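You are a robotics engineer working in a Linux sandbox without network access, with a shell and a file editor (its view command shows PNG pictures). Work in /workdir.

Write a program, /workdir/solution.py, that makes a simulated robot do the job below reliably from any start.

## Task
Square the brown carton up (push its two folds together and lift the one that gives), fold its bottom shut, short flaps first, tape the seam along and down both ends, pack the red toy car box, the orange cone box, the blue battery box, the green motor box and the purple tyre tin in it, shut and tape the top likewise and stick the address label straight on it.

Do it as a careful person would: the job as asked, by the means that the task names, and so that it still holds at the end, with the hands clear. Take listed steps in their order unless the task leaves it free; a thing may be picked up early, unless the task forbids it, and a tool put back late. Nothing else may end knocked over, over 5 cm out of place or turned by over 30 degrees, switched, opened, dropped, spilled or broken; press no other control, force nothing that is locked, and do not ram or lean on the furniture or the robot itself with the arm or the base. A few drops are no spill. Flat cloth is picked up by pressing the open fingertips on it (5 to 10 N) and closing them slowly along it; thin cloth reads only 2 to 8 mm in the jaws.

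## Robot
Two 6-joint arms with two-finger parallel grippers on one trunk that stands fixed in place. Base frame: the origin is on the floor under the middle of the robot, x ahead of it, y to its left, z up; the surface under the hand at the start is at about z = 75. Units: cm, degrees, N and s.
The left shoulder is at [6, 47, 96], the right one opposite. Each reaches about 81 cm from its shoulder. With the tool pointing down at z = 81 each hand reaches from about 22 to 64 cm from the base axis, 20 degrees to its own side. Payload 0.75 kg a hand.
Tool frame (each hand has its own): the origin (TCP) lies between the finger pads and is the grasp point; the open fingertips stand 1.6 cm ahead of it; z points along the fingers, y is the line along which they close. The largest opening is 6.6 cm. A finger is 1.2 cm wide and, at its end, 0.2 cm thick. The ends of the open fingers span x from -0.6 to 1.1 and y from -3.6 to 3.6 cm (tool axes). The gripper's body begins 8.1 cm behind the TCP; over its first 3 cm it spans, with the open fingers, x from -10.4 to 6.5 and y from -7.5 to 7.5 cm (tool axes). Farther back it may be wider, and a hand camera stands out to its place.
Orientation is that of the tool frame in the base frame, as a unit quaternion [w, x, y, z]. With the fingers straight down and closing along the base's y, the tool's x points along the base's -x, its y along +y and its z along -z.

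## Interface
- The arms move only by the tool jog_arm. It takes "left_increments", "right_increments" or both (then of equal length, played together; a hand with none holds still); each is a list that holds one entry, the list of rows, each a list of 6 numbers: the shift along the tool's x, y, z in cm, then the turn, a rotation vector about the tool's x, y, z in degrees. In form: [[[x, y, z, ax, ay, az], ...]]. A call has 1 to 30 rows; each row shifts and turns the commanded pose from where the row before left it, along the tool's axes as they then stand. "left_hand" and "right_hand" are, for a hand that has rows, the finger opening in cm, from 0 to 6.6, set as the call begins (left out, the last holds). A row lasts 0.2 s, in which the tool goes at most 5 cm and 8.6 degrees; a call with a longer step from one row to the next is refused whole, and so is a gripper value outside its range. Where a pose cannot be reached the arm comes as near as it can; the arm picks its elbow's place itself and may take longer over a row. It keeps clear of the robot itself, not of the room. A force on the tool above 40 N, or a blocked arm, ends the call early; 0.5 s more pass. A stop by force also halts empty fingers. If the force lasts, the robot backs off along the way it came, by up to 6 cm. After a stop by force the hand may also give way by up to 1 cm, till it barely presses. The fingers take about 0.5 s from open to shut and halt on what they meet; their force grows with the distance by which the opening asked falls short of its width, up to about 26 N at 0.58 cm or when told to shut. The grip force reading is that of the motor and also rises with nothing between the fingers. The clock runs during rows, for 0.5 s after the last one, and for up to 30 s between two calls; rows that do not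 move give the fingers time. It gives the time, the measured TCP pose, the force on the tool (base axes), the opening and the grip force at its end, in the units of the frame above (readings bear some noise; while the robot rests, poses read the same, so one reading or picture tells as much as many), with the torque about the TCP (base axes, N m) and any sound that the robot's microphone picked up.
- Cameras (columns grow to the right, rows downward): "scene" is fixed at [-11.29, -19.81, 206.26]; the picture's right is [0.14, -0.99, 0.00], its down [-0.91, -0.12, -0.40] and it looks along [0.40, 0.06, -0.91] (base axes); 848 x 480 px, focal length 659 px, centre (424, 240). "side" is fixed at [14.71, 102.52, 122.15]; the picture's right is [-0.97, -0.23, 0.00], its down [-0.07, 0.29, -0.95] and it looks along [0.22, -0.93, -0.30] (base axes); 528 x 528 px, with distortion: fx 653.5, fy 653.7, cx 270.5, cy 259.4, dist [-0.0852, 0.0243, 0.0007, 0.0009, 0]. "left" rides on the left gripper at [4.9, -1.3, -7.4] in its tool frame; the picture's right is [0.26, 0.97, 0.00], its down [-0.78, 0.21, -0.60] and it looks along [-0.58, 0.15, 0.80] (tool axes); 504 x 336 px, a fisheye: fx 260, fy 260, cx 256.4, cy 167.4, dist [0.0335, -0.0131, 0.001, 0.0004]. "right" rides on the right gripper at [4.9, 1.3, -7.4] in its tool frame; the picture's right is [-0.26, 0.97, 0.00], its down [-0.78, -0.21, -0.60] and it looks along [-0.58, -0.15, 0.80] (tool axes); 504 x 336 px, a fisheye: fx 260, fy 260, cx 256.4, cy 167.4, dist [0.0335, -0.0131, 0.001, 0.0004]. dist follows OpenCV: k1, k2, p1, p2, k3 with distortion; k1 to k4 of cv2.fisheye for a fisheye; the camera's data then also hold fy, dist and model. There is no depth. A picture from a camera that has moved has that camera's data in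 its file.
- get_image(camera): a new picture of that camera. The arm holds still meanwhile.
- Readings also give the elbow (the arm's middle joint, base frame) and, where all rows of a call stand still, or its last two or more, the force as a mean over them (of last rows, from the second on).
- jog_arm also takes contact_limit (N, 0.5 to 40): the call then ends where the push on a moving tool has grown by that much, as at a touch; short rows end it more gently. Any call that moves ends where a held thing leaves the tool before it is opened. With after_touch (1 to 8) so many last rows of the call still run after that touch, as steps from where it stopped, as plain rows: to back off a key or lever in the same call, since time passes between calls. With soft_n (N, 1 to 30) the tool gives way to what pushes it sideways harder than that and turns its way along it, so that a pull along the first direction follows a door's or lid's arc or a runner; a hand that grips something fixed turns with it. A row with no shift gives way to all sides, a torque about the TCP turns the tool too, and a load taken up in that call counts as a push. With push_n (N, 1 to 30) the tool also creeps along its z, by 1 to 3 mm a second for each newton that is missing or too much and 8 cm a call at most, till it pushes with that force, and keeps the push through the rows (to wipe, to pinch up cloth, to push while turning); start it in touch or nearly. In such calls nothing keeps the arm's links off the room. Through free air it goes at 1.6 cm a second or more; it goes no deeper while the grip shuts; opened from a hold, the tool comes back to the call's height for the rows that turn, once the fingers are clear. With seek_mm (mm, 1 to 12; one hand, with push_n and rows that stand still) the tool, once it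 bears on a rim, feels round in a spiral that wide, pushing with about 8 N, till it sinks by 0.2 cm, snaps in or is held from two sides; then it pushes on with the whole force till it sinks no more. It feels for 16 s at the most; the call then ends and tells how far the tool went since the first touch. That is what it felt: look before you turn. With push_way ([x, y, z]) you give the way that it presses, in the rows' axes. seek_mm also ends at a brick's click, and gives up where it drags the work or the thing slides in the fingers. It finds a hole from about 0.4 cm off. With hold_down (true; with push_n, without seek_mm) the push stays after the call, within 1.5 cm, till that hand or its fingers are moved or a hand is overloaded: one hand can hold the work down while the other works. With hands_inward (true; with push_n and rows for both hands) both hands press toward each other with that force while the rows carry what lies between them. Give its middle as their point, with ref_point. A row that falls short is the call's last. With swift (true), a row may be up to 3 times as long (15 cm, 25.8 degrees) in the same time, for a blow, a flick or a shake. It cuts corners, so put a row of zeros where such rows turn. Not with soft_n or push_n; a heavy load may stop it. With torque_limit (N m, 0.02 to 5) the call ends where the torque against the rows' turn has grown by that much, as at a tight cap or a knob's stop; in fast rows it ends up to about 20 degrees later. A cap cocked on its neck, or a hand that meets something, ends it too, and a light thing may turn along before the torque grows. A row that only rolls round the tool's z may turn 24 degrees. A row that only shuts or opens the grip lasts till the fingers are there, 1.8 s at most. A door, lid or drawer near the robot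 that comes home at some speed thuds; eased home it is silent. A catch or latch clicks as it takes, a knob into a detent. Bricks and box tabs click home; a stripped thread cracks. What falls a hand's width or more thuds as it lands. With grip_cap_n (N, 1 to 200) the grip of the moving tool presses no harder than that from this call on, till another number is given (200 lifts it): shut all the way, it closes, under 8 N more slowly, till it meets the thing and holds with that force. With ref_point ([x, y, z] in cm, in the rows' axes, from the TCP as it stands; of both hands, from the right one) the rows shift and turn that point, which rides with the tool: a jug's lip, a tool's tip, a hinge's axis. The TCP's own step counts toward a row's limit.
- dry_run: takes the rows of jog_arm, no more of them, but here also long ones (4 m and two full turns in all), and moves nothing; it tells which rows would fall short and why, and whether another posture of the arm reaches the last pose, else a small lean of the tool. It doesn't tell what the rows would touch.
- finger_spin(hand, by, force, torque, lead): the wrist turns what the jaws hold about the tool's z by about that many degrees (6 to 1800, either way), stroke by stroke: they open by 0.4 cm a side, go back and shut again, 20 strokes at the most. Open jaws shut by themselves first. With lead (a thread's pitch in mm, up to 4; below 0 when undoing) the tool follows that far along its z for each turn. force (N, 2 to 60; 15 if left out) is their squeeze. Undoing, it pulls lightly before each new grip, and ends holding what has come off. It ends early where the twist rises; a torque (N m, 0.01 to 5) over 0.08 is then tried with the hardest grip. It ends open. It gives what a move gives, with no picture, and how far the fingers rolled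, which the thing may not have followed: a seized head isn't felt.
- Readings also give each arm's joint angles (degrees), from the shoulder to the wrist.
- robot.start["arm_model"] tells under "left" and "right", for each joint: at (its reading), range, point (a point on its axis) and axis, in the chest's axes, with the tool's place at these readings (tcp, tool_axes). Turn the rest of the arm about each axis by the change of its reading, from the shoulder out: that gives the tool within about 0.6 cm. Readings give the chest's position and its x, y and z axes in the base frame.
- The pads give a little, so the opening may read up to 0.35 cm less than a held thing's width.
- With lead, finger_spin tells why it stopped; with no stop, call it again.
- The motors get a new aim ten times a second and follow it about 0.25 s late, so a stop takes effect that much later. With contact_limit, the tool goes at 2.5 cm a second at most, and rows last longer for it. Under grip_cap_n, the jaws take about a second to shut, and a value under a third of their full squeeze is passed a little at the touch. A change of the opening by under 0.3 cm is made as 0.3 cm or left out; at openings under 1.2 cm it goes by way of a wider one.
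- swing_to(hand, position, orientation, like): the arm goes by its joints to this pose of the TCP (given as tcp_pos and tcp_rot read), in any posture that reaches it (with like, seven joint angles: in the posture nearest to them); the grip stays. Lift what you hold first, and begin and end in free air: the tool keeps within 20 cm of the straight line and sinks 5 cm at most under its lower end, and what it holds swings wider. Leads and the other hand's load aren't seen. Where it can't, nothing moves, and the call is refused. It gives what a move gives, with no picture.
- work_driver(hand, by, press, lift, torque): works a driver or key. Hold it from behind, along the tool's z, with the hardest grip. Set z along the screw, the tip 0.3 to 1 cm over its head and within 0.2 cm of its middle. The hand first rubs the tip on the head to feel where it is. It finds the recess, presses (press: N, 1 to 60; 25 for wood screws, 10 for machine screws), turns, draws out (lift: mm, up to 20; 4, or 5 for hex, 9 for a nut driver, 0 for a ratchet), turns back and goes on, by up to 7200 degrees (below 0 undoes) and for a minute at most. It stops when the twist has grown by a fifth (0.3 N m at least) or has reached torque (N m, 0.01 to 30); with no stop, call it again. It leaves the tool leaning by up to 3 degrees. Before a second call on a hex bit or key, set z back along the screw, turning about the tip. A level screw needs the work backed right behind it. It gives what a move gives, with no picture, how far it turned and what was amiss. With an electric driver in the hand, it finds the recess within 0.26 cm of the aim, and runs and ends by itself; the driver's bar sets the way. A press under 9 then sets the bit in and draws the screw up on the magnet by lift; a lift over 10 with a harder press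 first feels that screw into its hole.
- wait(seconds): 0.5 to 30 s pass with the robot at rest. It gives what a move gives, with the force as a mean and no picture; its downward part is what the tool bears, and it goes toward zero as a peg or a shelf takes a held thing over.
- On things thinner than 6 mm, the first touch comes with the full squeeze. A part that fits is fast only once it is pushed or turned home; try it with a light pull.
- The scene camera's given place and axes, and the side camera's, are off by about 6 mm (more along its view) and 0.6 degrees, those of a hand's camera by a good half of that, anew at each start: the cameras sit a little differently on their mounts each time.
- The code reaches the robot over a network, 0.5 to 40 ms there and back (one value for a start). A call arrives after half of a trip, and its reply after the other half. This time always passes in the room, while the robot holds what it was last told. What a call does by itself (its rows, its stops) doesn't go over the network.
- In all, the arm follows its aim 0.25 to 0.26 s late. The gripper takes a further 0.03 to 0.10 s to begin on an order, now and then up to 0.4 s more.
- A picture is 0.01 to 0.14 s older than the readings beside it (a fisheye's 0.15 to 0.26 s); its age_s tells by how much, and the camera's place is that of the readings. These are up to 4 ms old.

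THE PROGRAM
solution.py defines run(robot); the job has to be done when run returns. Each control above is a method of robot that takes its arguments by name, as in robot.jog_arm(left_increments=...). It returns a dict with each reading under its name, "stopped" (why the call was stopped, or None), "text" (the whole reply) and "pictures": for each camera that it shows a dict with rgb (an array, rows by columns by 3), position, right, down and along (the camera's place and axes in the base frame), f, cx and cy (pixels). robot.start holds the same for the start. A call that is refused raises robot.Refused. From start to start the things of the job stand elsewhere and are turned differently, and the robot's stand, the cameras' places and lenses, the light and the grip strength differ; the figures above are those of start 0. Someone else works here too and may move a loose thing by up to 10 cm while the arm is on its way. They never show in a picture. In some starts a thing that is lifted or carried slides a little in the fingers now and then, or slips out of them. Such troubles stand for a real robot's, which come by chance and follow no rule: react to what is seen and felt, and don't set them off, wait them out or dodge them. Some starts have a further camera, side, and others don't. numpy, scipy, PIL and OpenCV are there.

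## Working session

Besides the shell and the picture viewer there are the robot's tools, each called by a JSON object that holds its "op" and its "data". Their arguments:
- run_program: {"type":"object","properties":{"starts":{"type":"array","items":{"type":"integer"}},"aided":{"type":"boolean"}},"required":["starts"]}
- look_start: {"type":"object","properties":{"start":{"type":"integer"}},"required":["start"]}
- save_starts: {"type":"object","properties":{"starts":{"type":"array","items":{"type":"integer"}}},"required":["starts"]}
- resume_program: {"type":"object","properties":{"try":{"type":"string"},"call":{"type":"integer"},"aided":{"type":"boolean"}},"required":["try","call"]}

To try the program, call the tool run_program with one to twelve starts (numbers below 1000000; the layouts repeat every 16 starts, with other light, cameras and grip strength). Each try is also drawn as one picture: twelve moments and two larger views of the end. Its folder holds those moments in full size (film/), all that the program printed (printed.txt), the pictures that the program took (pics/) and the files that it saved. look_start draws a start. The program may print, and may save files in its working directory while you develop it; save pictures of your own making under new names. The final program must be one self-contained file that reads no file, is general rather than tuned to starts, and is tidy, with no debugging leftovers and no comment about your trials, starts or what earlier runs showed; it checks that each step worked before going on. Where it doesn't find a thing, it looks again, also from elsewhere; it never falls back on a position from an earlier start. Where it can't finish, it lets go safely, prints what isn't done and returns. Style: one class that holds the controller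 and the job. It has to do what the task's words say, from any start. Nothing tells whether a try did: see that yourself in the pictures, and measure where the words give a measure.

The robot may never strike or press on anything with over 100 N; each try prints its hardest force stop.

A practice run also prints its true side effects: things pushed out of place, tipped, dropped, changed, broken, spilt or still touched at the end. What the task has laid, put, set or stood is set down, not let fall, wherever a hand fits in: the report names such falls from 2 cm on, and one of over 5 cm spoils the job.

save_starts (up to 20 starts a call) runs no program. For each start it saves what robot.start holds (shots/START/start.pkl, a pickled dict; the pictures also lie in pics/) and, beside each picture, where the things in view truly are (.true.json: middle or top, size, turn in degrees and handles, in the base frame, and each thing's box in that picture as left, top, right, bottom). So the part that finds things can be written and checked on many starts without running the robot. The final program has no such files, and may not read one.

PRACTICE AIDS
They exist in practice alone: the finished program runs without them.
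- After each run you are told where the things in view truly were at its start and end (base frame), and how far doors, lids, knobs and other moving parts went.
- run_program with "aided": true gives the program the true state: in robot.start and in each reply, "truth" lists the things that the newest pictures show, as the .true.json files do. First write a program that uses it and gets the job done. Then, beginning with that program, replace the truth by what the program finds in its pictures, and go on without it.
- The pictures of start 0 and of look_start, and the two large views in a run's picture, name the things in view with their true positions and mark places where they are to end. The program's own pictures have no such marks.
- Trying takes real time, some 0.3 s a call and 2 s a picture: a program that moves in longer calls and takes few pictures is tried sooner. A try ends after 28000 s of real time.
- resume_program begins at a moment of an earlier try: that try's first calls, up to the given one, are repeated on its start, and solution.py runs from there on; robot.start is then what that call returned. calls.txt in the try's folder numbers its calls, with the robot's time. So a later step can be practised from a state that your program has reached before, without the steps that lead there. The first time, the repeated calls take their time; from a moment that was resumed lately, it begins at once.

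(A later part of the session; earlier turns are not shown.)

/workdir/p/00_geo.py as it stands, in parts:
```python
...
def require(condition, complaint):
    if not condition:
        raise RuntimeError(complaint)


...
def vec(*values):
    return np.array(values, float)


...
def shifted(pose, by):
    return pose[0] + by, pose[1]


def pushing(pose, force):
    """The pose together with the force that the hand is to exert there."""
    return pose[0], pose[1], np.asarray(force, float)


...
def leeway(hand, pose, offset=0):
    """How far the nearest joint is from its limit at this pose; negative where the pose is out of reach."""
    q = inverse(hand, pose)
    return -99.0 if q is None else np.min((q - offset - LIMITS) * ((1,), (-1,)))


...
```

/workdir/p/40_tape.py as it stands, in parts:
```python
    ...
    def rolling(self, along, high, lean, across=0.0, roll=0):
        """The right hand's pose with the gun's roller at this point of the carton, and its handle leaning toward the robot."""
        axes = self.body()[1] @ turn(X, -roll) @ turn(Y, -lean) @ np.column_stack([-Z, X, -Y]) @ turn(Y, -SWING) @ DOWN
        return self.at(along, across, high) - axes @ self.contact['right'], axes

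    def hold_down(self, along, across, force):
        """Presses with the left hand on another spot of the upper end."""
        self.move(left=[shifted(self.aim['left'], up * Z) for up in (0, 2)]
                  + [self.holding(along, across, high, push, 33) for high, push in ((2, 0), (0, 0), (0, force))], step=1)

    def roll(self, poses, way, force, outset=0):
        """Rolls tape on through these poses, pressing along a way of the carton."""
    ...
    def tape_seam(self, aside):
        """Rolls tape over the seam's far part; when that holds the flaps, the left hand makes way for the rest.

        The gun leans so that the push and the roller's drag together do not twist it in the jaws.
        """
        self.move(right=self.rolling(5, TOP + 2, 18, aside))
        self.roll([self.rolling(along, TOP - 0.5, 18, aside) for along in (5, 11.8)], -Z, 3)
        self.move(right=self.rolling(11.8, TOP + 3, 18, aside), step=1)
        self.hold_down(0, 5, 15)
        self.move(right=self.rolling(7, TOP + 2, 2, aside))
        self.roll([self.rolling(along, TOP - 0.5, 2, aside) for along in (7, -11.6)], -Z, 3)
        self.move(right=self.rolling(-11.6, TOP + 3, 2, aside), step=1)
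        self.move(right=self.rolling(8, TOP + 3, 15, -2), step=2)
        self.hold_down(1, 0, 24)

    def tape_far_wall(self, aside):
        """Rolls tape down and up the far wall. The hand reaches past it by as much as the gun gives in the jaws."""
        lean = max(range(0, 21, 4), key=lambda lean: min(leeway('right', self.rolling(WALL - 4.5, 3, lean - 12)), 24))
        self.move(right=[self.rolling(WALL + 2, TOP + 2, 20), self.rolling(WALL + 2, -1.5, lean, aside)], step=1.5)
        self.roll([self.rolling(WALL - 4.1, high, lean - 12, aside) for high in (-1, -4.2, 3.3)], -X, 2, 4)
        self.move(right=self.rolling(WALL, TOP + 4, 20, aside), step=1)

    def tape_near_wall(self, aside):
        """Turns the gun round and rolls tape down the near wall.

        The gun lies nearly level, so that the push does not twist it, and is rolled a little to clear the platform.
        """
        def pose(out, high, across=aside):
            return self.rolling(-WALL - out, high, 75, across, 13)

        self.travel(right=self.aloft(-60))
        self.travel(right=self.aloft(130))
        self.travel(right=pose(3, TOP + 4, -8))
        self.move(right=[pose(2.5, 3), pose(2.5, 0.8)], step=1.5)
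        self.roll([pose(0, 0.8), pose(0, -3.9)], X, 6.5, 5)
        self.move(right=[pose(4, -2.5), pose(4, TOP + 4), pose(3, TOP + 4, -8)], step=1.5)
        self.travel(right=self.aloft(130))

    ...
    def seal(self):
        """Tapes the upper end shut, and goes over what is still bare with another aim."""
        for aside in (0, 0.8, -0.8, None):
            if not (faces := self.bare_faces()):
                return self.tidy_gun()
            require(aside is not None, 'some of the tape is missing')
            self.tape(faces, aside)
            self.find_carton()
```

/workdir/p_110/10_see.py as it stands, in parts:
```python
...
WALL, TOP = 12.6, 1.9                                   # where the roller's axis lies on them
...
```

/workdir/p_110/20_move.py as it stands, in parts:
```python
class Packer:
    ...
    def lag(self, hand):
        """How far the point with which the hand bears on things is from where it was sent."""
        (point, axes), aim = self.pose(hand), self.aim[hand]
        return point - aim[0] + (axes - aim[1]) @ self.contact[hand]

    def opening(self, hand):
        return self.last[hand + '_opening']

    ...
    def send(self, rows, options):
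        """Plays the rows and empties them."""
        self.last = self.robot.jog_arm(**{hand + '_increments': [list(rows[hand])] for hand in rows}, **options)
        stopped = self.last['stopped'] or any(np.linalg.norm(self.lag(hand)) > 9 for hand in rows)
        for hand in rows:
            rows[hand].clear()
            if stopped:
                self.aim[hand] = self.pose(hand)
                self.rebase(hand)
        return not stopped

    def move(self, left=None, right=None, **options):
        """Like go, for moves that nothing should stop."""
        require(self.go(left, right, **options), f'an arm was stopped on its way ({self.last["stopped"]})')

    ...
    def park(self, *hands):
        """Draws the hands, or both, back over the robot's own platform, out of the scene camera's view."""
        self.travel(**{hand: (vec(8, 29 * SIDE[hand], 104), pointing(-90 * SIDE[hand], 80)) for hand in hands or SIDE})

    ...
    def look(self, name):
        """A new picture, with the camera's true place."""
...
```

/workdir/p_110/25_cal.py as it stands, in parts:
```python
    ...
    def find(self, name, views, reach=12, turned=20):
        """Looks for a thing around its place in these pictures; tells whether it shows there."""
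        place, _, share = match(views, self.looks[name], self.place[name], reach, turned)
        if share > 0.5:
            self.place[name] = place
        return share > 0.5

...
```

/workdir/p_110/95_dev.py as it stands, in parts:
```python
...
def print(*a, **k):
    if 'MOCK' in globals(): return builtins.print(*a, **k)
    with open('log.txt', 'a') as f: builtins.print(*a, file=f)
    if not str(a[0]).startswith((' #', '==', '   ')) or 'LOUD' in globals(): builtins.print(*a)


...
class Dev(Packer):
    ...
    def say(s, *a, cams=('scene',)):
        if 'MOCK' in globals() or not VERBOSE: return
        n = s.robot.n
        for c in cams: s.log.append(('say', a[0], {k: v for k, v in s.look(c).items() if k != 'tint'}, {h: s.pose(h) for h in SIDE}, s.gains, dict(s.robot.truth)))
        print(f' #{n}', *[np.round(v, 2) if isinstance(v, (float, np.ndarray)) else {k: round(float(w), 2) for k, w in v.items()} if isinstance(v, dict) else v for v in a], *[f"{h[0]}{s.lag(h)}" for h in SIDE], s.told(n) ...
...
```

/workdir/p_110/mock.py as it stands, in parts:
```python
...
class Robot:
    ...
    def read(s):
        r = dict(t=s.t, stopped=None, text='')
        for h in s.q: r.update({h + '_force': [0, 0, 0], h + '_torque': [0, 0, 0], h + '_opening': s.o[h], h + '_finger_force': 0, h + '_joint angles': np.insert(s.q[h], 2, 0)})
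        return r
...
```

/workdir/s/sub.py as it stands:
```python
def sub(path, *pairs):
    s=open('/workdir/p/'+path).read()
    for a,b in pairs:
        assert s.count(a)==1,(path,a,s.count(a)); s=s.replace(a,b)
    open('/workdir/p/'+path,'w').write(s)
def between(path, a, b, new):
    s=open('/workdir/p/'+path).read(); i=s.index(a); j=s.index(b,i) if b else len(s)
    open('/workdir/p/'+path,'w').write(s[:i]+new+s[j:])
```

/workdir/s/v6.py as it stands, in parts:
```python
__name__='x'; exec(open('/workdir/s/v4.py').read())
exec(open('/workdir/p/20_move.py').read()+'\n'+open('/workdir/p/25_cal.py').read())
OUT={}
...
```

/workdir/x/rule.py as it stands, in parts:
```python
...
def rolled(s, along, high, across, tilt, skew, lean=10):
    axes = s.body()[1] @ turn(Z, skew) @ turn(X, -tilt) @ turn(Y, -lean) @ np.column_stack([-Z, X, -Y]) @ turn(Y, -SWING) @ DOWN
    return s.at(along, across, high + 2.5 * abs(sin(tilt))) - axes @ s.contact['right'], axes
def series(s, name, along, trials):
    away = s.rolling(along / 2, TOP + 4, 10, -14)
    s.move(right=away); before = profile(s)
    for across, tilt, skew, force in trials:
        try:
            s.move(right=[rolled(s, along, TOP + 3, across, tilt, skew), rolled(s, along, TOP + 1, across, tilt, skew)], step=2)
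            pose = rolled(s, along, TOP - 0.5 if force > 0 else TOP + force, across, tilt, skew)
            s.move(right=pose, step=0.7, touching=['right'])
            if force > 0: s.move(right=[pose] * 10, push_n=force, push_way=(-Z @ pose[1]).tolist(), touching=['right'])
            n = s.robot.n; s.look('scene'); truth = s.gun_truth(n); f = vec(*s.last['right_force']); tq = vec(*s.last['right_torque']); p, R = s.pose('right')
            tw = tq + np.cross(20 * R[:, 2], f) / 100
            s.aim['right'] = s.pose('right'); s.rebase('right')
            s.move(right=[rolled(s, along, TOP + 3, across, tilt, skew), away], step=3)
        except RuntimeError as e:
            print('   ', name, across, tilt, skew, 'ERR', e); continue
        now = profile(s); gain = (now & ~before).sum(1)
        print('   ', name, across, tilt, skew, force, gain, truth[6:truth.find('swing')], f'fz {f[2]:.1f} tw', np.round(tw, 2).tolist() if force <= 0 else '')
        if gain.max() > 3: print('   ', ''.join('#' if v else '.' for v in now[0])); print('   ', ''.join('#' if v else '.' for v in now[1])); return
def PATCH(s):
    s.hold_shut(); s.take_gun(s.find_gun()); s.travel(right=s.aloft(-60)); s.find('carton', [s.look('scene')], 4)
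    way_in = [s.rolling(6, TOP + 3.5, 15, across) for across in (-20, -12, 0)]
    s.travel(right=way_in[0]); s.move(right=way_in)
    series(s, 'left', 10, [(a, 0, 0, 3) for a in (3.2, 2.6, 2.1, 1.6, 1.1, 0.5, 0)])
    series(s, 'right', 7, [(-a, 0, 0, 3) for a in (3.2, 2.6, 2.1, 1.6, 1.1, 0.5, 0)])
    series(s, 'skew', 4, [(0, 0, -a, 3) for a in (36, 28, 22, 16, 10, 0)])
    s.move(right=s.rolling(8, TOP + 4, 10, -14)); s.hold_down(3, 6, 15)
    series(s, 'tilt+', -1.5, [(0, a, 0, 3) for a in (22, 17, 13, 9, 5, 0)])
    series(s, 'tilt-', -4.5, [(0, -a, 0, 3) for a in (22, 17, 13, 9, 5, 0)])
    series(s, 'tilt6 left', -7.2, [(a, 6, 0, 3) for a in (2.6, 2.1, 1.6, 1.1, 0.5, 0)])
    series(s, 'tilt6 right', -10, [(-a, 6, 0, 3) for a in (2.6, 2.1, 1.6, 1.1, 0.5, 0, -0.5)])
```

{"op": "resume_program", "data": {"try": "111_start2", "call": 230, "aided": true}}

```text
start 2: the program ran to its end; ended at 785 s after 275 calls; force stops 0; side effects: parcel back bottom is still touched; parcel gun is still touched; parcel front bottom is still touched; picture: runs/114_start2/film.png
truly, at the start (base frame, cm): brown carton middle [37.9, -3.6, 75.2], turned -80.0 degrees; red toy car box middle [27.7, 29.3, 77.2], turned -90.0 degrees; brown carton inside top [33.5, -4.4, 82.8], turned -80.0 degrees; orange cone box middle [35.1, 29.7, 77.0], turned -90.0 degrees; blue battery box middle [42.0, 26.5, 77.2], turned -90.0 degrees; green motor box middle [36.1, 18.5, 76.9], turned -90.0 degrees; purple tyre tin middle [28.1, 18.1, 77.2], turned -90.0 degrees; address label middle [53.8, 16.8, 82.5], turned -90.0 degrees; grey order tray middle [34.5, 24.5, 75.6], turned -90.0 degrees; brown carton left bottom flap middle [29.0, -1.6, 75.8], turned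 to 0.0 degrees (shut 90.0, open 0.0); brown carton front bottom flap middle [29.2, -5.1, 75.2], turned to 0.0 degrees (shut 90.0, open 0.0); brown carton left wall middle [37.3, -0.2, 75.8], turned to 2.0 degrees (shut 90.0, open 0.0); label feeder middle [56.4, 16.8, 78.7], turned -90.0 degrees; brown carton left top flap middle [45.7, 1.3, 75.8], turned to 0.0 degrees (shut 90.0, open 0.0); brown carton front top flap middle [46.7, -2.1, 75.2], turned to 0.0 degrees (shut 90.0, open 0.0); brown carton back bottom flap middle [31.7, -19.9, 76.1], turned to 0.0 degrees (shut 90.0, open 0.0)
truly, at the end (base frame, cm): brown carton middle [47.8, 3.8, 87.6], turned 165.0 degrees; red toy car box middle [30.0, 27.6, 77.2], turned -88.0 degrees; brown carton inside top [45.8, -3.6, 92.1], turned 165.0 degrees; orange cone box middle [37.4, 28.2, 77.0], turned -88.0 degrees; blue battery box middle [44.4, 25.2, 77.2], turned -88.0 degrees; green motor box middle [38.6, 17.2, 76.9], turned -89.0 degrees; purple tyre tin middle [30.8, 16.5, 77.2], turned -89.0 degrees; address label middle [53.8, 16.9, 82.5], turned -90.0 degrees; brown carton back bottom flap middle [44.2, -7.2, 92.7], turned to 90.3 degrees (shut 90.0, open 0.0); brown carton right bottom flap middle [38.3, -1.7, 92.3], turned to 90.0 degrees (shut 90.0, open 0.0); brown carton front bottom flap middle [46.8, 0.1, 93.0], turned to 85.5 degrees (shut 90.0, open 0.0); brown carton back wall middle [43.2, -10.9, 87.6], turned to 92.4 degrees (shut 90.0, open 0.0); red tape gun middle [32.7, -23.5, 109.7], turned -31.0 degrees; brown carton left bottom flap middle [52.6, -5.3, 92.3], turned to 90.0 degrees (shut 90.0, open 0.0); brown carton right wall middle [34.7, -0.6, 87.6], turned to 87.6 degrees (shut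 90.0, open 0.0); brown carton left wall middle [56.3, -6.5, 87.6], turned to 87.6 degrees (shut 90.0, open 0.0)
truly, parts that move: brown carton left bottom flap turns from 90 (shut) to 0 (open) degrees: 0 at the start, 0 to 113.6 on the way, 90 at the end; brown carton front bottom flap turns from 90 (shut) to 0 (open) degrees: 0 at the start, -2.8 to 89.9 on the way, 85.5 at the end; brown carton left wall turns from 90 (shut) to 0 (open) degrees: 2 at the start, 2 to 91.1 on the way, 87.6 at the end; brown carton left top flap turns from 90 (shut) to 0 (open) degrees: 0 at the start, 0 to 4.3 on the way, 1.3 at the end; brown carton front top flap turns from 90 (shut) to 0 (open) degrees: 0 at the start, -0.2 to 1 on the way, 0.9 at the end; brown carton back bottom flap turns from 90 (shut) to 0 (open) degrees: 0 at the start, -2.7 to 90.4 on the way, 90.3 at the end; brown carton right bottom flap turns from 90 (shut) to 0 (open) degrees: -0 at the start, -0 to 96.5 on the way, 90 at the end; brown carton back wall turns from 90 (shut) to 0 (open) degrees: 178 at the start, 88.9 to 178 on the way, 92.4 at the end
1 -1.5  2. ] lean [ 7.4 -1.7]  fz 3.7 tw 
    right -0.5 0 0 3 [1 0] [ 5.9 -1.2  2. ] lean [ 7.  -2.4]  fz 2.9 tw 
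    right 0 0 0 3 [0 0] [ 5.7 -1.2  2. ] lean [ 6.8 -4.3]  fz 4.7 tw 
    skew 0 0 -36 ERR the right hand cannot reach [ 41. -13. 117.]
    skew 0 0 -28 ERR the right hand cannot reach [ 42. -11. 116.]
    skew 0 0 -22 3 [1 0] [ 2.1 -1.5  2. ] lean [ 4.  -8.6]  fz 3.6 tw 
    skew 0 0 -16 3 [1 0] [ 1.9 -2.2  2. ] lean [ 3.7 -9.8]  fz -0.7 tw 
    skew 0 0 -10 3 [1 0] [ 2.3 -2.5  2. ] lean [ 5.  -9.9]  fz 0.3 tw 
    skew 0 0 0 3 [1 0] [ 2.8 -2.5  2.1] lean [ 6.9 -8. ]  fz 2.5 tw 
    tilt+ 0 22 0 3 [0 0] [-2.4 -0.4  2. ] lean [  7.8 -23. ]  fz 7.9 tw 
    tilt+ 0 17 0 3 [0 0] [-2.3 -0.6  1.8] lean [  7.5 -18.4]  fz 8.8 tw 
    tilt+ 0 13 0 3 [0 0] [-2.3 -0.5  1.8] lean [  7.7 -13.5]  fz 7.5 tw 
    tilt+ 0 9 0 3 [0 0] [-1.9 -0.7  1.7] lean [  8.8 -10.5]  fz 7.2 tw 
    tilt+ 0 5 0 3 [0 0] [-2.1 -0.8  1.5] lean [ 8.6 -6.6]  fz 2.8 tw 
    tilt+ 0 0 0 3 [0 0] [-2.2 -0.8  1.3] lean [ 7.9 -2.9]  fz 1.5 tw 
    tilt- 0 -22 0 3 [0 0] [-5.3 -1.   0.3] lean [ 6.7 18. ]  fz 2.3 tw 
    tilt- 0 -17 0 3 [0 0] [-5.4 -1.1  0.5] lean [ 7.2 12.7]  fz 1.7 tw 
    tilt- 0 -13 0 3 [0 0] [-5.2 -1.1  0.7] lean [7.5 8.8]  fz 2.8 tw 
    tilt- 0 -9 0 3 [0 0] [-5.1 -1.2  0.7] lean [7.9 4.9]  fz 2.2 tw 
    tilt- 0 -5 0 3 [0 0] [-5.2 -1.5 -2. ] lean [7.6 0.2]  fz -0.6 tw 
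    tilt- 0 0 0 3 [0 0] [-5.4 -1.7 -2.6] lean [ 7.2 -5.7]  fz -0.8 tw 
    tilt6 left 2.6 6 0 3 [0 0] [-8.3  1.1 -0.7] lean [  7.4 -10. ]  fz 3.7 tw 
    tilt6 left 2.1 6 0 3 [0 0] [-7.9  0.6 -0.7] lean [ 8.1 -9.5]  fz 3.5 tw 
    tilt6 left 1.6 6 0 3 [0 0] [-8.4  0.3 -0.8] lean [ 7.3 -9.4]  fz 5.2 tw 
    tilt6 left 1.1 6 0 3 [0 0] [-8.1  0.2 -0.7] lean [ 7.7 -8.3]  fz 6.3 tw 
    tilt6 left 0.5 6 0 3 [0 0] [-7.8 -0.2 -0.6] lean [ 8.1 -7.4]  fz 6.3 tw 
    tilt6 left 0 6 0 3 [0 0] [-7.9 -0.7 -0.5] lean [ 7.6 -7.6]  fz 8.7 tw 
    tilt6 right -2.6 6 0 3 [0 0] [-10.6  -3.   -1. ] lean [ 7.8 -5.7]  fz -0.6 tw 
    tilt6 right -2.1 6 0 3 [0 0] [-10.6  -2.6  -1.4] lean [ 7.7 -6.2]  fz 0.5 tw 
    tilt6 right -1.6 6 0 3 [0 0] [-10.7  -2.4  -1.2] lean [ 7.9 -6.3]  fz -0.2 tw 
    tilt6 right -1.1 6 0 3 [0 0] [-10.8  -1.6  -1.5] lean [ 7.4 -6.5]  fz -1.0 tw 
    tilt6 right -0.5 6 0 3 [0 0] [-10.6  -0.9  -1.5] lean [ 7.8 -5.7]  fz 0.0 tw 
    tilt6 right 0 6 0 3 [0 0] [-10.7  -0.5  -1.5] lean [ 7.9 -6.3]  fz -0.2 tw 
    tilt6 right 0.5 6 0 3 [0 0] [-10.8   0.1  -1.4] lean [ 7.6 -5.7]  fz 1.1 tw 
ALL DONE
```

```bash
cd /workdir && head -24 runs/114_start2/log.txt | cut -c1-170; ls runs/114_start2/pics | sed -n '1,12p' | tr '\n' ' '
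```

```text
from 111_start2/state_230.pkl
 #234 confirm 0.09 0.7568054 l[-0.1  0.  -0. ] r[-0.1  0.   0.3]  
 #235 closed l[-0.  0. -0.] r[ 0.  -0.2 -0.4] C[39.9, -3.3, 87.6] 167.0 t90 bb=90 fb=88 lb=90 lt=1 lw=89 rb=90 rw=89 
 #238 held l[ 0.1  0.  -0.3] r[ 0.1 -0.  -0.3] C[39.9, -3.3, 87.6] 167.0 t90 bb=90 fb=88 lb=90 lw=89 rb=90 rw=89 
 #243 found tape gun [ 45.3 -37.2   6. ] 0.0 
 #249 lifted 2.21 l[ 0.1  0.1 -0.4] r[ 0.2 -0.4 -0.3] C[39.9, -3.3, 87.6] 167.0 t90 bb=90 fb=88 lb=90 lw=89 rb=90 rw=89 roller[ 27.4 -24.9 -10.1] lean [49. 14.] swing 37.
 #253 found carton [ 38.  -11.  -13.6] 0.2 C[39.9, -3.3, 87.6] 167.0 t90 bb=90 fb=88 lb=90 lw=89 rb=90 rw=89
    left 3.2 0 0 3 [0 0] [9.5 3.7 2.2] lean [8.6 1.1]  fz 2.2 tw 
    left 2.6 0 0 3 [0 0] [9.3 3.  2. ] lean [8.2 0.9]  fz 3.5 tw 
    left 2.1 0 0 3 [7 7] [9.2 2.3 2.1] lean [8.3 0.3]  fz 2.3 tw 
    ...........................................................................#######.......
    ............................................................................#######......
    right -3.2 0 0 3 [0 0] [ 6.3 -3.3  2. ] lean [ 7.9 -0.9]  fz 3.3 tw 
    right -2.6 0 0 3 [0 0] [ 6.2 -2.7  1.9] lean [ 7.3 -1.1]  fz 3.4 tw 
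    right -2.1 0 0 3 [1 0] [ 6.  -2.5  2. ] lean [ 6.9 -1.8]  fz 3.1 tw 
    right -1.6 0 0 3 [0 0] [ 6. -2.  2.] lean [ 7.4 -1.7]  fz 2.4 tw 
    right -1.1 0 0 3 [1 0] [ 6.1 -1.5  2. ] lean [ 7.4 -1.7]  fz 3.7 tw 
    right -0.5 0 0 3 [1 0] [ 5.9 -1.2  2. ] lean [ 7.  -2.4]  fz 2.9 tw 
    right 0 0 0 3 [0 0] [ 5.7 -1.2  2. ] lean [ 6.8 -4.3]  fz 4.7 tw 
    skew 0 0 -36 ERR the right hand cannot reach [ 41. -13. 117.]
    skew 0 0 -28 ERR the right hand cannot reach [ 42. -11. 116.]
    skew 0 0 -22 3 [1 0] [ 2.1 -1.5  2. ] lean [ 4.  -8.6]  fz 3.6 tw 
    skew 0 0 -16 3 [1 0] [ 1.9 -2.2  2. ] lean [ 3.7 -9.8]  fz -0.7 tw 
    skew 0 0 -10 3 [1 0] [ 2.3 -2.5  2. ] lean [ 5.  -9.9]  fz 0.3 tw 
269_right.json 269_right.png 273_scene.json 273_scene.png 275_scene.json 275_scene.png 278_scene.json 278_scene.png 280_scene.json 280_scene.png 282_right.json 282_right.png 
```

View /workdir/runs/114_start2/film.png

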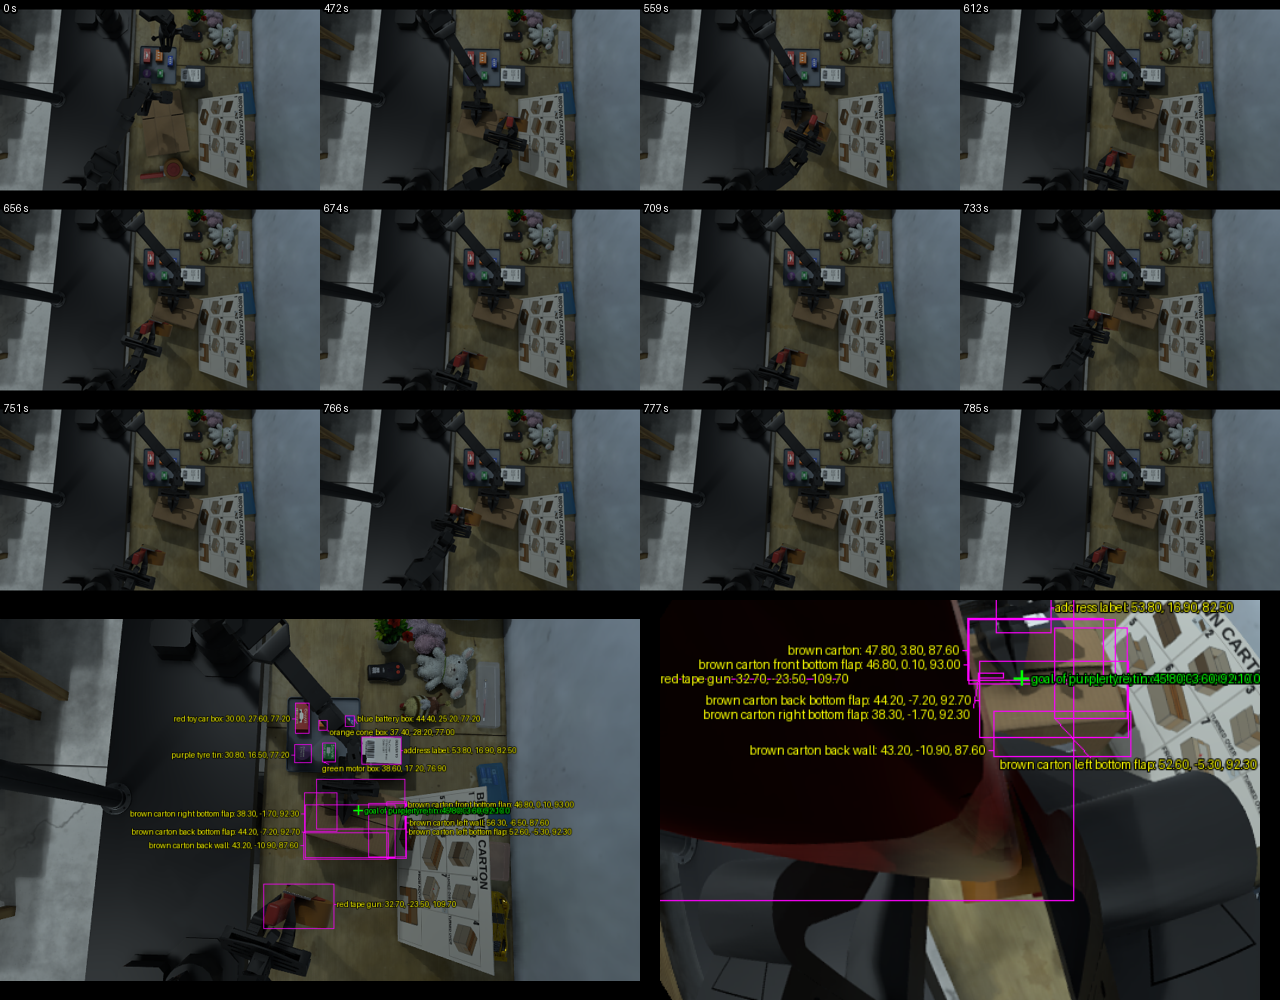

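```bash
cd /workdir && python - <<'EOF'
t=open('x/rule.py').read()
t=t[:t.index("    series(s, 'left', 10")]+'''    s.move(right=s.rolling(5, TOP + 2, 18))
    s.roll([s.rolling(along, TOP - 0.5, 18) for along in (5.5, 11.8)], -Z, 3)
    s.move(right=[s.rolling(11.8, TOP + 4, 18), s.rolling(8, TOP + 5, 10, -14)], step=1.5)
    s.move(left=[shifted(s.aim['left'], up * Z) for up in (0, 2, 8)], step=1); s.park('left')
    s.find('carton', [s.look('scene')], 4)
    series(s, 'right', 3.4, [(-a, 0, 0, 3) for a in (2.6, 2.1, 1.6, 1.1, 0.5, 0)])
    series(s, 'tilt6 left', 1.3, [(a, 6, 0, 3) for a in (3.2, 2.6, 2.1, 1.6, 1.1, 0.5, 0)])
    series(s, 'tilt6 right', -0.7, [(-a, 6, 0, 3) for a in (2.6, 2.1, 1.6, 1.1, 0.5, 0, -0.5)])
    series(s, 'tilt+', -2.8, [(0, a, 0, 3) for a in (22, 17, 13, 9, 5, 0)])
    series(s, 'tilt-', -4.8, [(0, -a, 0, 3) for a in (22, 17, 13, 9, 5, 0)])
    series(s, 'skew', -6.9, [(0, 0, a, 3) for a in (36, 28, 22, 16, 10, 0)])
    series(s, 'force', -8.9, [(0, 0, 0, -a) for a in (0.01, 0.3, 0.6, 0.9, 1.2, 1.5, 2)])
'''
t=t.replace("TOP + 4, 10, -14)\n    s.move(right=away)","TOP + 5, 10, -14)\n    s.move(right=away)").replace("TOP + 3, across, tilt, skew), away], step=3","TOP + 4.5, across, tilt, skew), away], step=3").replace("[rolled(s, along, TOP + 3, across","[rolled(s, along, TOP + 4.5, across")
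t=t.replace("print('   ', ''.join('#' if v else '.' for v in now[0])); ","")
open('x/rule.py','w').write(t)
EOF
V=0 p/x rule
```

```text
(no output)
```

{"op": "resume_program", "data": {"try": "111_start2", "call": 230, "aided": true}}

```text
start 2: the program ran to its end; ended at 656 s after 169 calls; force stops 0; side effects: parcel gun is still touched; picture: runs/115_start2/film.png
truly, at the start (base frame, cm): brown carton middle [37.9, -3.6, 75.2], turned -80.0 degrees; red toy car box middle [27.7, 29.3, 77.2], turned -90.0 degrees; brown carton inside top [33.5, -4.4, 82.8], turned -80.0 degrees; orange cone box middle [35.1, 29.7, 77.0], turned -90.0 degrees; blue battery box middle [42.0, 26.5, 77.2], turned -90.0 degrees; green motor box middle [36.1, 18.5, 76.9], turned -90.0 degrees; purple tyre tin middle [28.1, 18.1, 77.2], turned -90.0 degrees; address label middle [53.8, 16.8, 82.5], turned -90.0 degrees; grey order tray middle [34.5, 24.5, 75.6], turned -90.0 degrees; brown carton left bottom flap middle [29.0, -1.6, 75.8], turned to 0.0 degrees (shut 90.0, open 0.0); brown carton front bottom flap middle [29.2, -5.1, 75.2], turned to 0.0 degrees (shut 90.0, open 0.0); brown carton left wall middle [37.3, -0.2, 75.8], turned to 2.0 degrees (shut 90.0, open 0.0); label feeder middle [56.4, 16.8, 78.7], turned -90.0 degrees; brown carton left top flap middle [45.7, 1.3, 75.8], turned to 0.0 degrees (shut 90.0, open 0.0); brown carton front top flap middle [46.7, -2.1, 75.2], turned to 0.0 degrees (shut 90.0, open 0.0); brown carton back bottom flap middle [31.7, -19.9, 76.1], turned to 0.0 degrees (shut 90.0, open 0.0)
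truly, at the end (base frame, cm): brown carton middle [39.8, -3.4, 87.6], turned 167.0 degrees; red toy car box middle [30.0, 27.6, 77.2], turned -88.0 degrees; brown carton inside top [38.1, -10.9, 92.1], turned 167.0 degrees; orange cone box middle [37.4, 28.2, 77.0], turned -88.0 degrees; blue battery box middle [44.4, 25.2, 77.2], turned -88.0 degrees; green motor box middle [38.6, 17.2, 76.9], turned -89.0 degrees; purple tyre tin middle [30.8, 16.5, 77.2], turned -89.0 degrees; address label middle [53.8, 16.9, 82.5], turned -90.0 degrees; red tape gun middle [32.9, -23.9, 111.3], turned -41.0 degrees; brown carton back bottom flap middle [36.9, -14.6, 92.7], turned to 89.9 degrees (shut 90.0, open 0.0); brown carton right bottom flap middle [30.8, -9.3, 92.3], turned to 89.7 degrees (shut 90.0, open 0.0); brown carton front bottom flap middle [39.0, -7.1, 92.7], turned to 89.9 degrees (shut 90.0, open 0.0); brown carton back wall middle [36.1, -18.3, 87.6], turned to 91.4 degrees (shut 90.0, open 0.0); brown carton left bottom flap middle [45.2, -12.4, 92.3], turned to 89.7 degrees (shut 90.0, open 0.0); brown carton right wall middle [27.1, -8.4, 87.6], turned to 88.6 degrees (shut 90.0, open 0.0); brown carton left wall middle [48.9, -13.3, 87.6], turned to 88.6 degrees (shut 90.0, open 0.0)
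truly, parts that move: brown carton left bottom flap turns from 90 (shut) to 0 (open) degrees: 0 at the start, 0 to 90.1 on the way, 89.7 at the end; brown carton front bottom flap turns from 90 (shut) to 0 (open) degrees: 0 at the start, 0 to 90.3 on the way, 89.9 at the end; brown carton left wall turns from 90 (shut) to 0 (open) degrees: 2 at the start, 2 to 88.8 on the way, 88.6 at the end; brown carton left top flap turns from 90 (shut) to 0 (open) degrees: 0 at the start, 0 to 1.3 on the way, 1.3 at the end; brown carton front top flap turns from 90 (shut) to 0 (open) degrees: 0 at the start, 0 to 1.4 on the way, 1.2 at the end; brown carton back bottom flap turns from 90 (shut) to 0 (open) degrees: 0 at the start, 0 to 90.4 on the way, 89.9 at the end; brown carton back wall turns from 90 (shut) to 0 (open) degrees: 91.4 at the start, 91.2 to 91.4 on the way, 91.4 at the end; brown carton back top flap turns from 90 (shut) to 0 (open) degrees: 1.8 at the start, 0.8 to 1.8 on the way, 1.1 at the end
 found tape gun [ 45.3 -37.2   6. ] 0.0 
 #250 found carton [ 38.1 -10.9 -13.7] 0.2 C[39.9, -3.2, 87.6] 167.0 t90 bb=90 fb=88 lb=90 lw=89 rb=90 rw=89
 #260 found carton [ 38.1 -11.  -13.7] 0.1 C[39.9, -3.3, 87.6] 167.0 t90 bb=90 fb=90 lb=90 lw=89 rb=90 rw=89
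    right -2.6 0 0 3 [0 0] [ 2.6 -2.2  2. ] lean [8.1 0.3]  fz 1.1 tw 
    right -2.1 0 0 3 [0 0] [ 3.  -1.6  2. ] lean [8.9 0.6]  fz 3.8 tw 
    right -1.6 0 0 3 [0 0] [ 2.8 -1.3  2. ] lean [8.3 0.4]  fz 3.4 tw 
    right -1.1 0 0 3 [7 7] [ 2.8 -0.8  2. ] lean [8.9 0.5]  fz 3.9 tw 
    .....................................................####################################
    tilt6 left 3.2 6 0 3 [0 0] [0.3 3.4 2.1] lean [ 7.8 -5.6]  fz -0.9 tw 
    tilt6 left 2.6 6 0 3 [0 0] [0.6 2.7 2.1] lean [ 8.5 -6. ]  fz 7.6 tw 
    tilt6 left 2.1 6 0 3 [8 8] [0.6 1.6 2.1] lean [ 8.1 -7.4]  fz 2.4 tw 
    .............................................############################################
    tilt6 right -2.6 6 0 3 [0 0] [-1.3 -2.9  2.1] lean [ 8.7 -7.2]  fz 3.2 tw 
    tilt6 right -2.1 6 0 3 [0 0] [-1.5 -2.9  2.1] lean [ 8.5 -8.1]  fz 3.1 tw 
    tilt6 right -1.6 6 0 3 [0 0] [-1.4 -2.3  2.2] lean [ 8.3 -8. ]  fz -0.6 tw 
    tilt6 right -1.1 6 0 3 [0 0] [-1.2 -1.8  2.1] lean [ 8.6 -8.5]  fz 8.3 tw 
    tilt6 right -0.5 6 0 3 [0 0] [-1.7 -1.5  2.1] lean [ 7.8 -8.7]  fz 2.4 tw 
    tilt6 right 0 6 0 3 [0 0] [-1.5 -1.2  2.2] lean [ 8.6 -9.7]  fz 6.2 tw 
    tilt6 right 0.5 6 0 3 [8 7] [-1.7 -1.1  2.2] lean [  7.7 -10.7]  fz 6.0 tw 
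    ......................................###################################################
    tilt+ 0 22 0 3 [0 0] [-3.5 -0.6  2.4] lean [  8.6 -23. ]  fz 3.2 tw 
    tilt+ 0 17 0 3 [8 7] [-3.4 -0.2  2.3] lean [  8.3 -16.7]  fz -1.4 tw 
    .......................#######........###################################################
    tilt- 0 -22 0 3 [7 8] [-5.7  0.3  2.5] lean [ 7.1 22.2]  fz 2.2 tw 
    ...............###############........###################################################
    skew 0 0 36 3 [0 0] [-7.5  0.   2. ] lean [6.9 5.6]  fz -1.0 tw 
    skew 0 0 28 3 [0 0] [-7.2 -0.2  2. ] lean [8.1 3.7]  fz -0.4 tw 
    skew 0 0 22 3 [8 7] [-7.3 -0.5  2. ] lean [8.3 2.3]  fz 4.4 tw 
    ........######################........###################################################
    force 0 0 0 -0.01 [6 8] [-9.5  0.2  2. ] lean [8. 1.]  fz 5.7 tw [0.53, -0.12, -0.16]
    ##############################........###################################################
ALL DONE
```

```bash
cd /workdir
cat > /tmp/e.py <<'EOF'
exec(open('s/sub.py').read())
between('40_tape.py', "    def tape_far_wall(", "    def tape_near_wall(", '''    def tape_far_wall(self, aside):
        """Rolls tape down and up the far wall. The hand reaches ever farther past it, so that the gun gives in the jaws."""
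        lean = max(range(0, 21, 4), key=lambda lean: min(leeway('right', self.rolling(WALL + 2, 0, lean)), 15))
        self.move(right=[self.rolling(WALL + 2, TOP + 2, 20), self.rolling(WALL + 2, -0.5, lean, aside)], step=1.5)
        for depth, high in ((1.3, -0.4), (2.4, -4.8), (3.5, 0.5)):
            self.move(right=pushing(self.rolling(WALL - depth, high, lean - 2.5 * depth + 2, aside + 0.15 * depth), -3 * X), step=0.5)
            self.say('rolled', vec(*self.last['right_force']), self.last['right_torque'][1], self.opening('right'))
        self.move(right=[self.rolling(WALL + 1.5, 1, lean, aside), self.rolling(WALL, TOP + 4, 20, aside)], step=1)

''')
sub('40_tape.py', ("pose(2.5, 0.8)], step=1.5)", "pose(2.5, -0.3)], step=1.5)"),
    ("self.roll([pose(0, 0.8), pose(0, -3.9)], X, 6.5, 5)", "self.roll([pose(0, -0.3), pose(0, -4.3)], X, 4, 3)"),
    ("def pose(out, high, across=aside):", "def pose(out, high, across=aside + 0.4):"),
    ("for aside in (0, 0.8, -0.8, None):", "for aside in (0.6, 1.4, -0.3, None):"),
    ("self.hold_down(1, 0, 24)\n\n", "self.hold_down(1, 0, 20)\n\n"), ("            self.hold_down(1, 0, 24)", "            self.hold_down(1, 0, 20)"))
sub('20_move.py', ('''        stopped = self.last['stopped'] or any(np.linalg.norm(self.lag(hand)) > 9 for hand in rows)
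''', '''        stopped = self.last['stopped'] or any(np.linalg.norm(self.lag(hand)) > 9 for hand in rows)
        for hand, (name, _) in self.held.items():
            require(self.opening(hand) > 1, f'the {name} has slipped')
'''))
EOF
python /tmp/e.py; p/b; (N=10 python p/mock.py 12 2 5 2>&1 | tail -18); s/l 111_start12 36 80 200 | grep -E 'fallen|butt|STOP|While|hanging|turned'
```

```text
2 FAIL taping its bottom 95 the tape gun has slipped
12 FAIL taping its bottom 95 the tape gun has slipped
5 FAIL taping its bottom 95 the tape gun has slipped
park           lim=((20.1,r,4,12),2) arms=((12.2,12),12) room=((14.3,l,12,tabl),2) speed=((-7.1,r,12),2)
1  the carton up lim=((6.5,l,5,966),2) arms=((8.0,963),2) room=((-0.3,r,929,tape),2) speed=((-10.0,l,1664),12)
2 standing it up lim=((28.3,r,4,1007),12) arms=((19.4,1007),5) room=((1.1,r,1003,plat),2) speed=((-11.3,r,1007),12)
3 ts bottom shut lim=((17.1,l,4,1102),2) arms=((0.6,1102),2) room=((8.7,l,1122,plat),2) speed=((-11.0,l,1117),2)
4 ing its bottom lim=((19.3,l,4,1179),2) arms=((5.7,1179),2) room=((0.9,r,1216,tape),2) speed=((-10.7,l,1174),2)
time 210
 STOP 200  27 (right hand): the held thing left the tool
While taping its bottom: an arm was stopped on its way ( 27 (right hand): the held thing left the tool; the commanded pose is now the measured one)
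 #226 fallen [38.7 -67.2 172.9 -0.1 179.9] [38.6 -67.4 173.8 -2.1 179.4] G[42.2,-69.1,77.7] 174.0 t176 h[[51.3,-71.8,77.1]] 
While taping its bottom: the handle is not between the fingers
 #250 fallen [37.8 -69.2 -174.2 0. 180.] [36.4 -68.5 -177.4 -2.2 180.5] G[40.3,-69.6,77.7] -178.0 t176 h[[49.7,-71.0,77.1]] 
 STOP 252  4 (right hand): the force on the tool passed 
While taping its bottom: an arm was stopped on its way ( 4 (right hand): the force on the tool passed its limit at 44 N (the readings are from after the stop); the commanded pose is now the measured o
```

```bash
cd /workdir && cat p/mockpatch.py | head -40; grep -n "opening" p/mock.py | cut -c1-260; python s/g13.py 111_start12; grep -E "butt|#22[6-9]|#23" runs/111_start12/log.txt | cut -c1-200
```

```text
import sys
def _touch(s, hand, pose, way=-Z, most=3, needed=True, firm=.5):
    s.move(**{hand: pose if firm == .5 else shifted(pose, (most - 1.4) * way)}); return 0 if needed is False or most < 4 else 1.5
Packer.touch = _touch
_mr = Packer.make_room
def _make_room(s):
    def find(name, *a, **k):
        b = sys._getframe(1).f_locals.get('best')
        if name == 'carton' and b is not None: s.place[name] = b
    s.seek = find; _mr(s); del s.seek
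Packer.make_room = _make_room
_lag = Packer.lag
def _lag2(s, hand):
    n = sys._getframe(1).f_code.co_name
    if n == 'tip_forward': return vec(0, .6 * SIDE[hand], 0) * (sys._getframe(1).f_locals['gap'] < -.5)
    return vec(0, -1, 0) if n == 'raise_fold' else vec(0, 0, 0) if n in ('roll', 'crease') else _lag(s, hand)
Packer.lag = _lag2
_tip = Packer.tip
def _tip2(s, hand, across=0.0):
    p = _tip(s, hand, across)
    return p - 2 * Y if sys._getframe(1).f_code.co_name == 'span' and hand == 'right' and p[2] > 80 else p
Packer.tip = _tip2
Packer.find_carton = lambda s: (s.stand_back(), 90, setattr(s, "former", None))[1]
Packer.confirm = lambda s, n: 0
Packer.shows_tape = lambda s, *a: True
fit = lambda views, colour, model, guess, steps: (guess, 1, 1)
_pick = Packer.pick
def _pick2(s, name, *a):
    s.handled = list(GOODS) + ['tray']; return _pick(s, name, *a)
Packer.pick = _pick2
def _opening(s, hand):
    n = sys._getframe(1).f_code.co_name
    return .25 if n == 'carry' else 3.5 if n in ('holds', 'put') else 2.2 if n == 'take_gun' else s.last[hand + '_opening']
Packer.opening = _opening
def _on(s):
    s.park(); s.n_on = getattr(s, 'n_on', 0) + 1; return None if s.n_on == 1 else vec(*s.at(0, 2.5, 0)[:2], s.place['carton'][2])
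Packer.label_on_carton = _on
15:        for h in s.q: r.update({h + '_force': [0, 0, 0], h + '_torque': [0, 0, 0], h + '_opening': s.o[h], h + '_finger_force': 0, h + '_joint angles': np.insert(s.q[h], 2, 0)})
[ 38.6 -67.4 173.8  -2.1 179.5] handle [ 50.8 -71.7  77.3] [[51.3, -71.8, 77.1]] 176
[  36.4  -68.5 -177.5   -2.2  180.5] handle [ 49.1 -70.9  77.4] [[49.7, -71.0, 77.1]] 176
 #226 fallen [ 38.7 -67.2 172.9  -0.1 179.9] [ 38.6 -67.4 173.8  -2.1 179.4] G[42.2, -69.1, 77.7] 174.0 t176 h[[51.3, -71.8, 77.1]] l[ 0.1  0.1 -0.1] r[ 0.  -0.2  0.3]  
```

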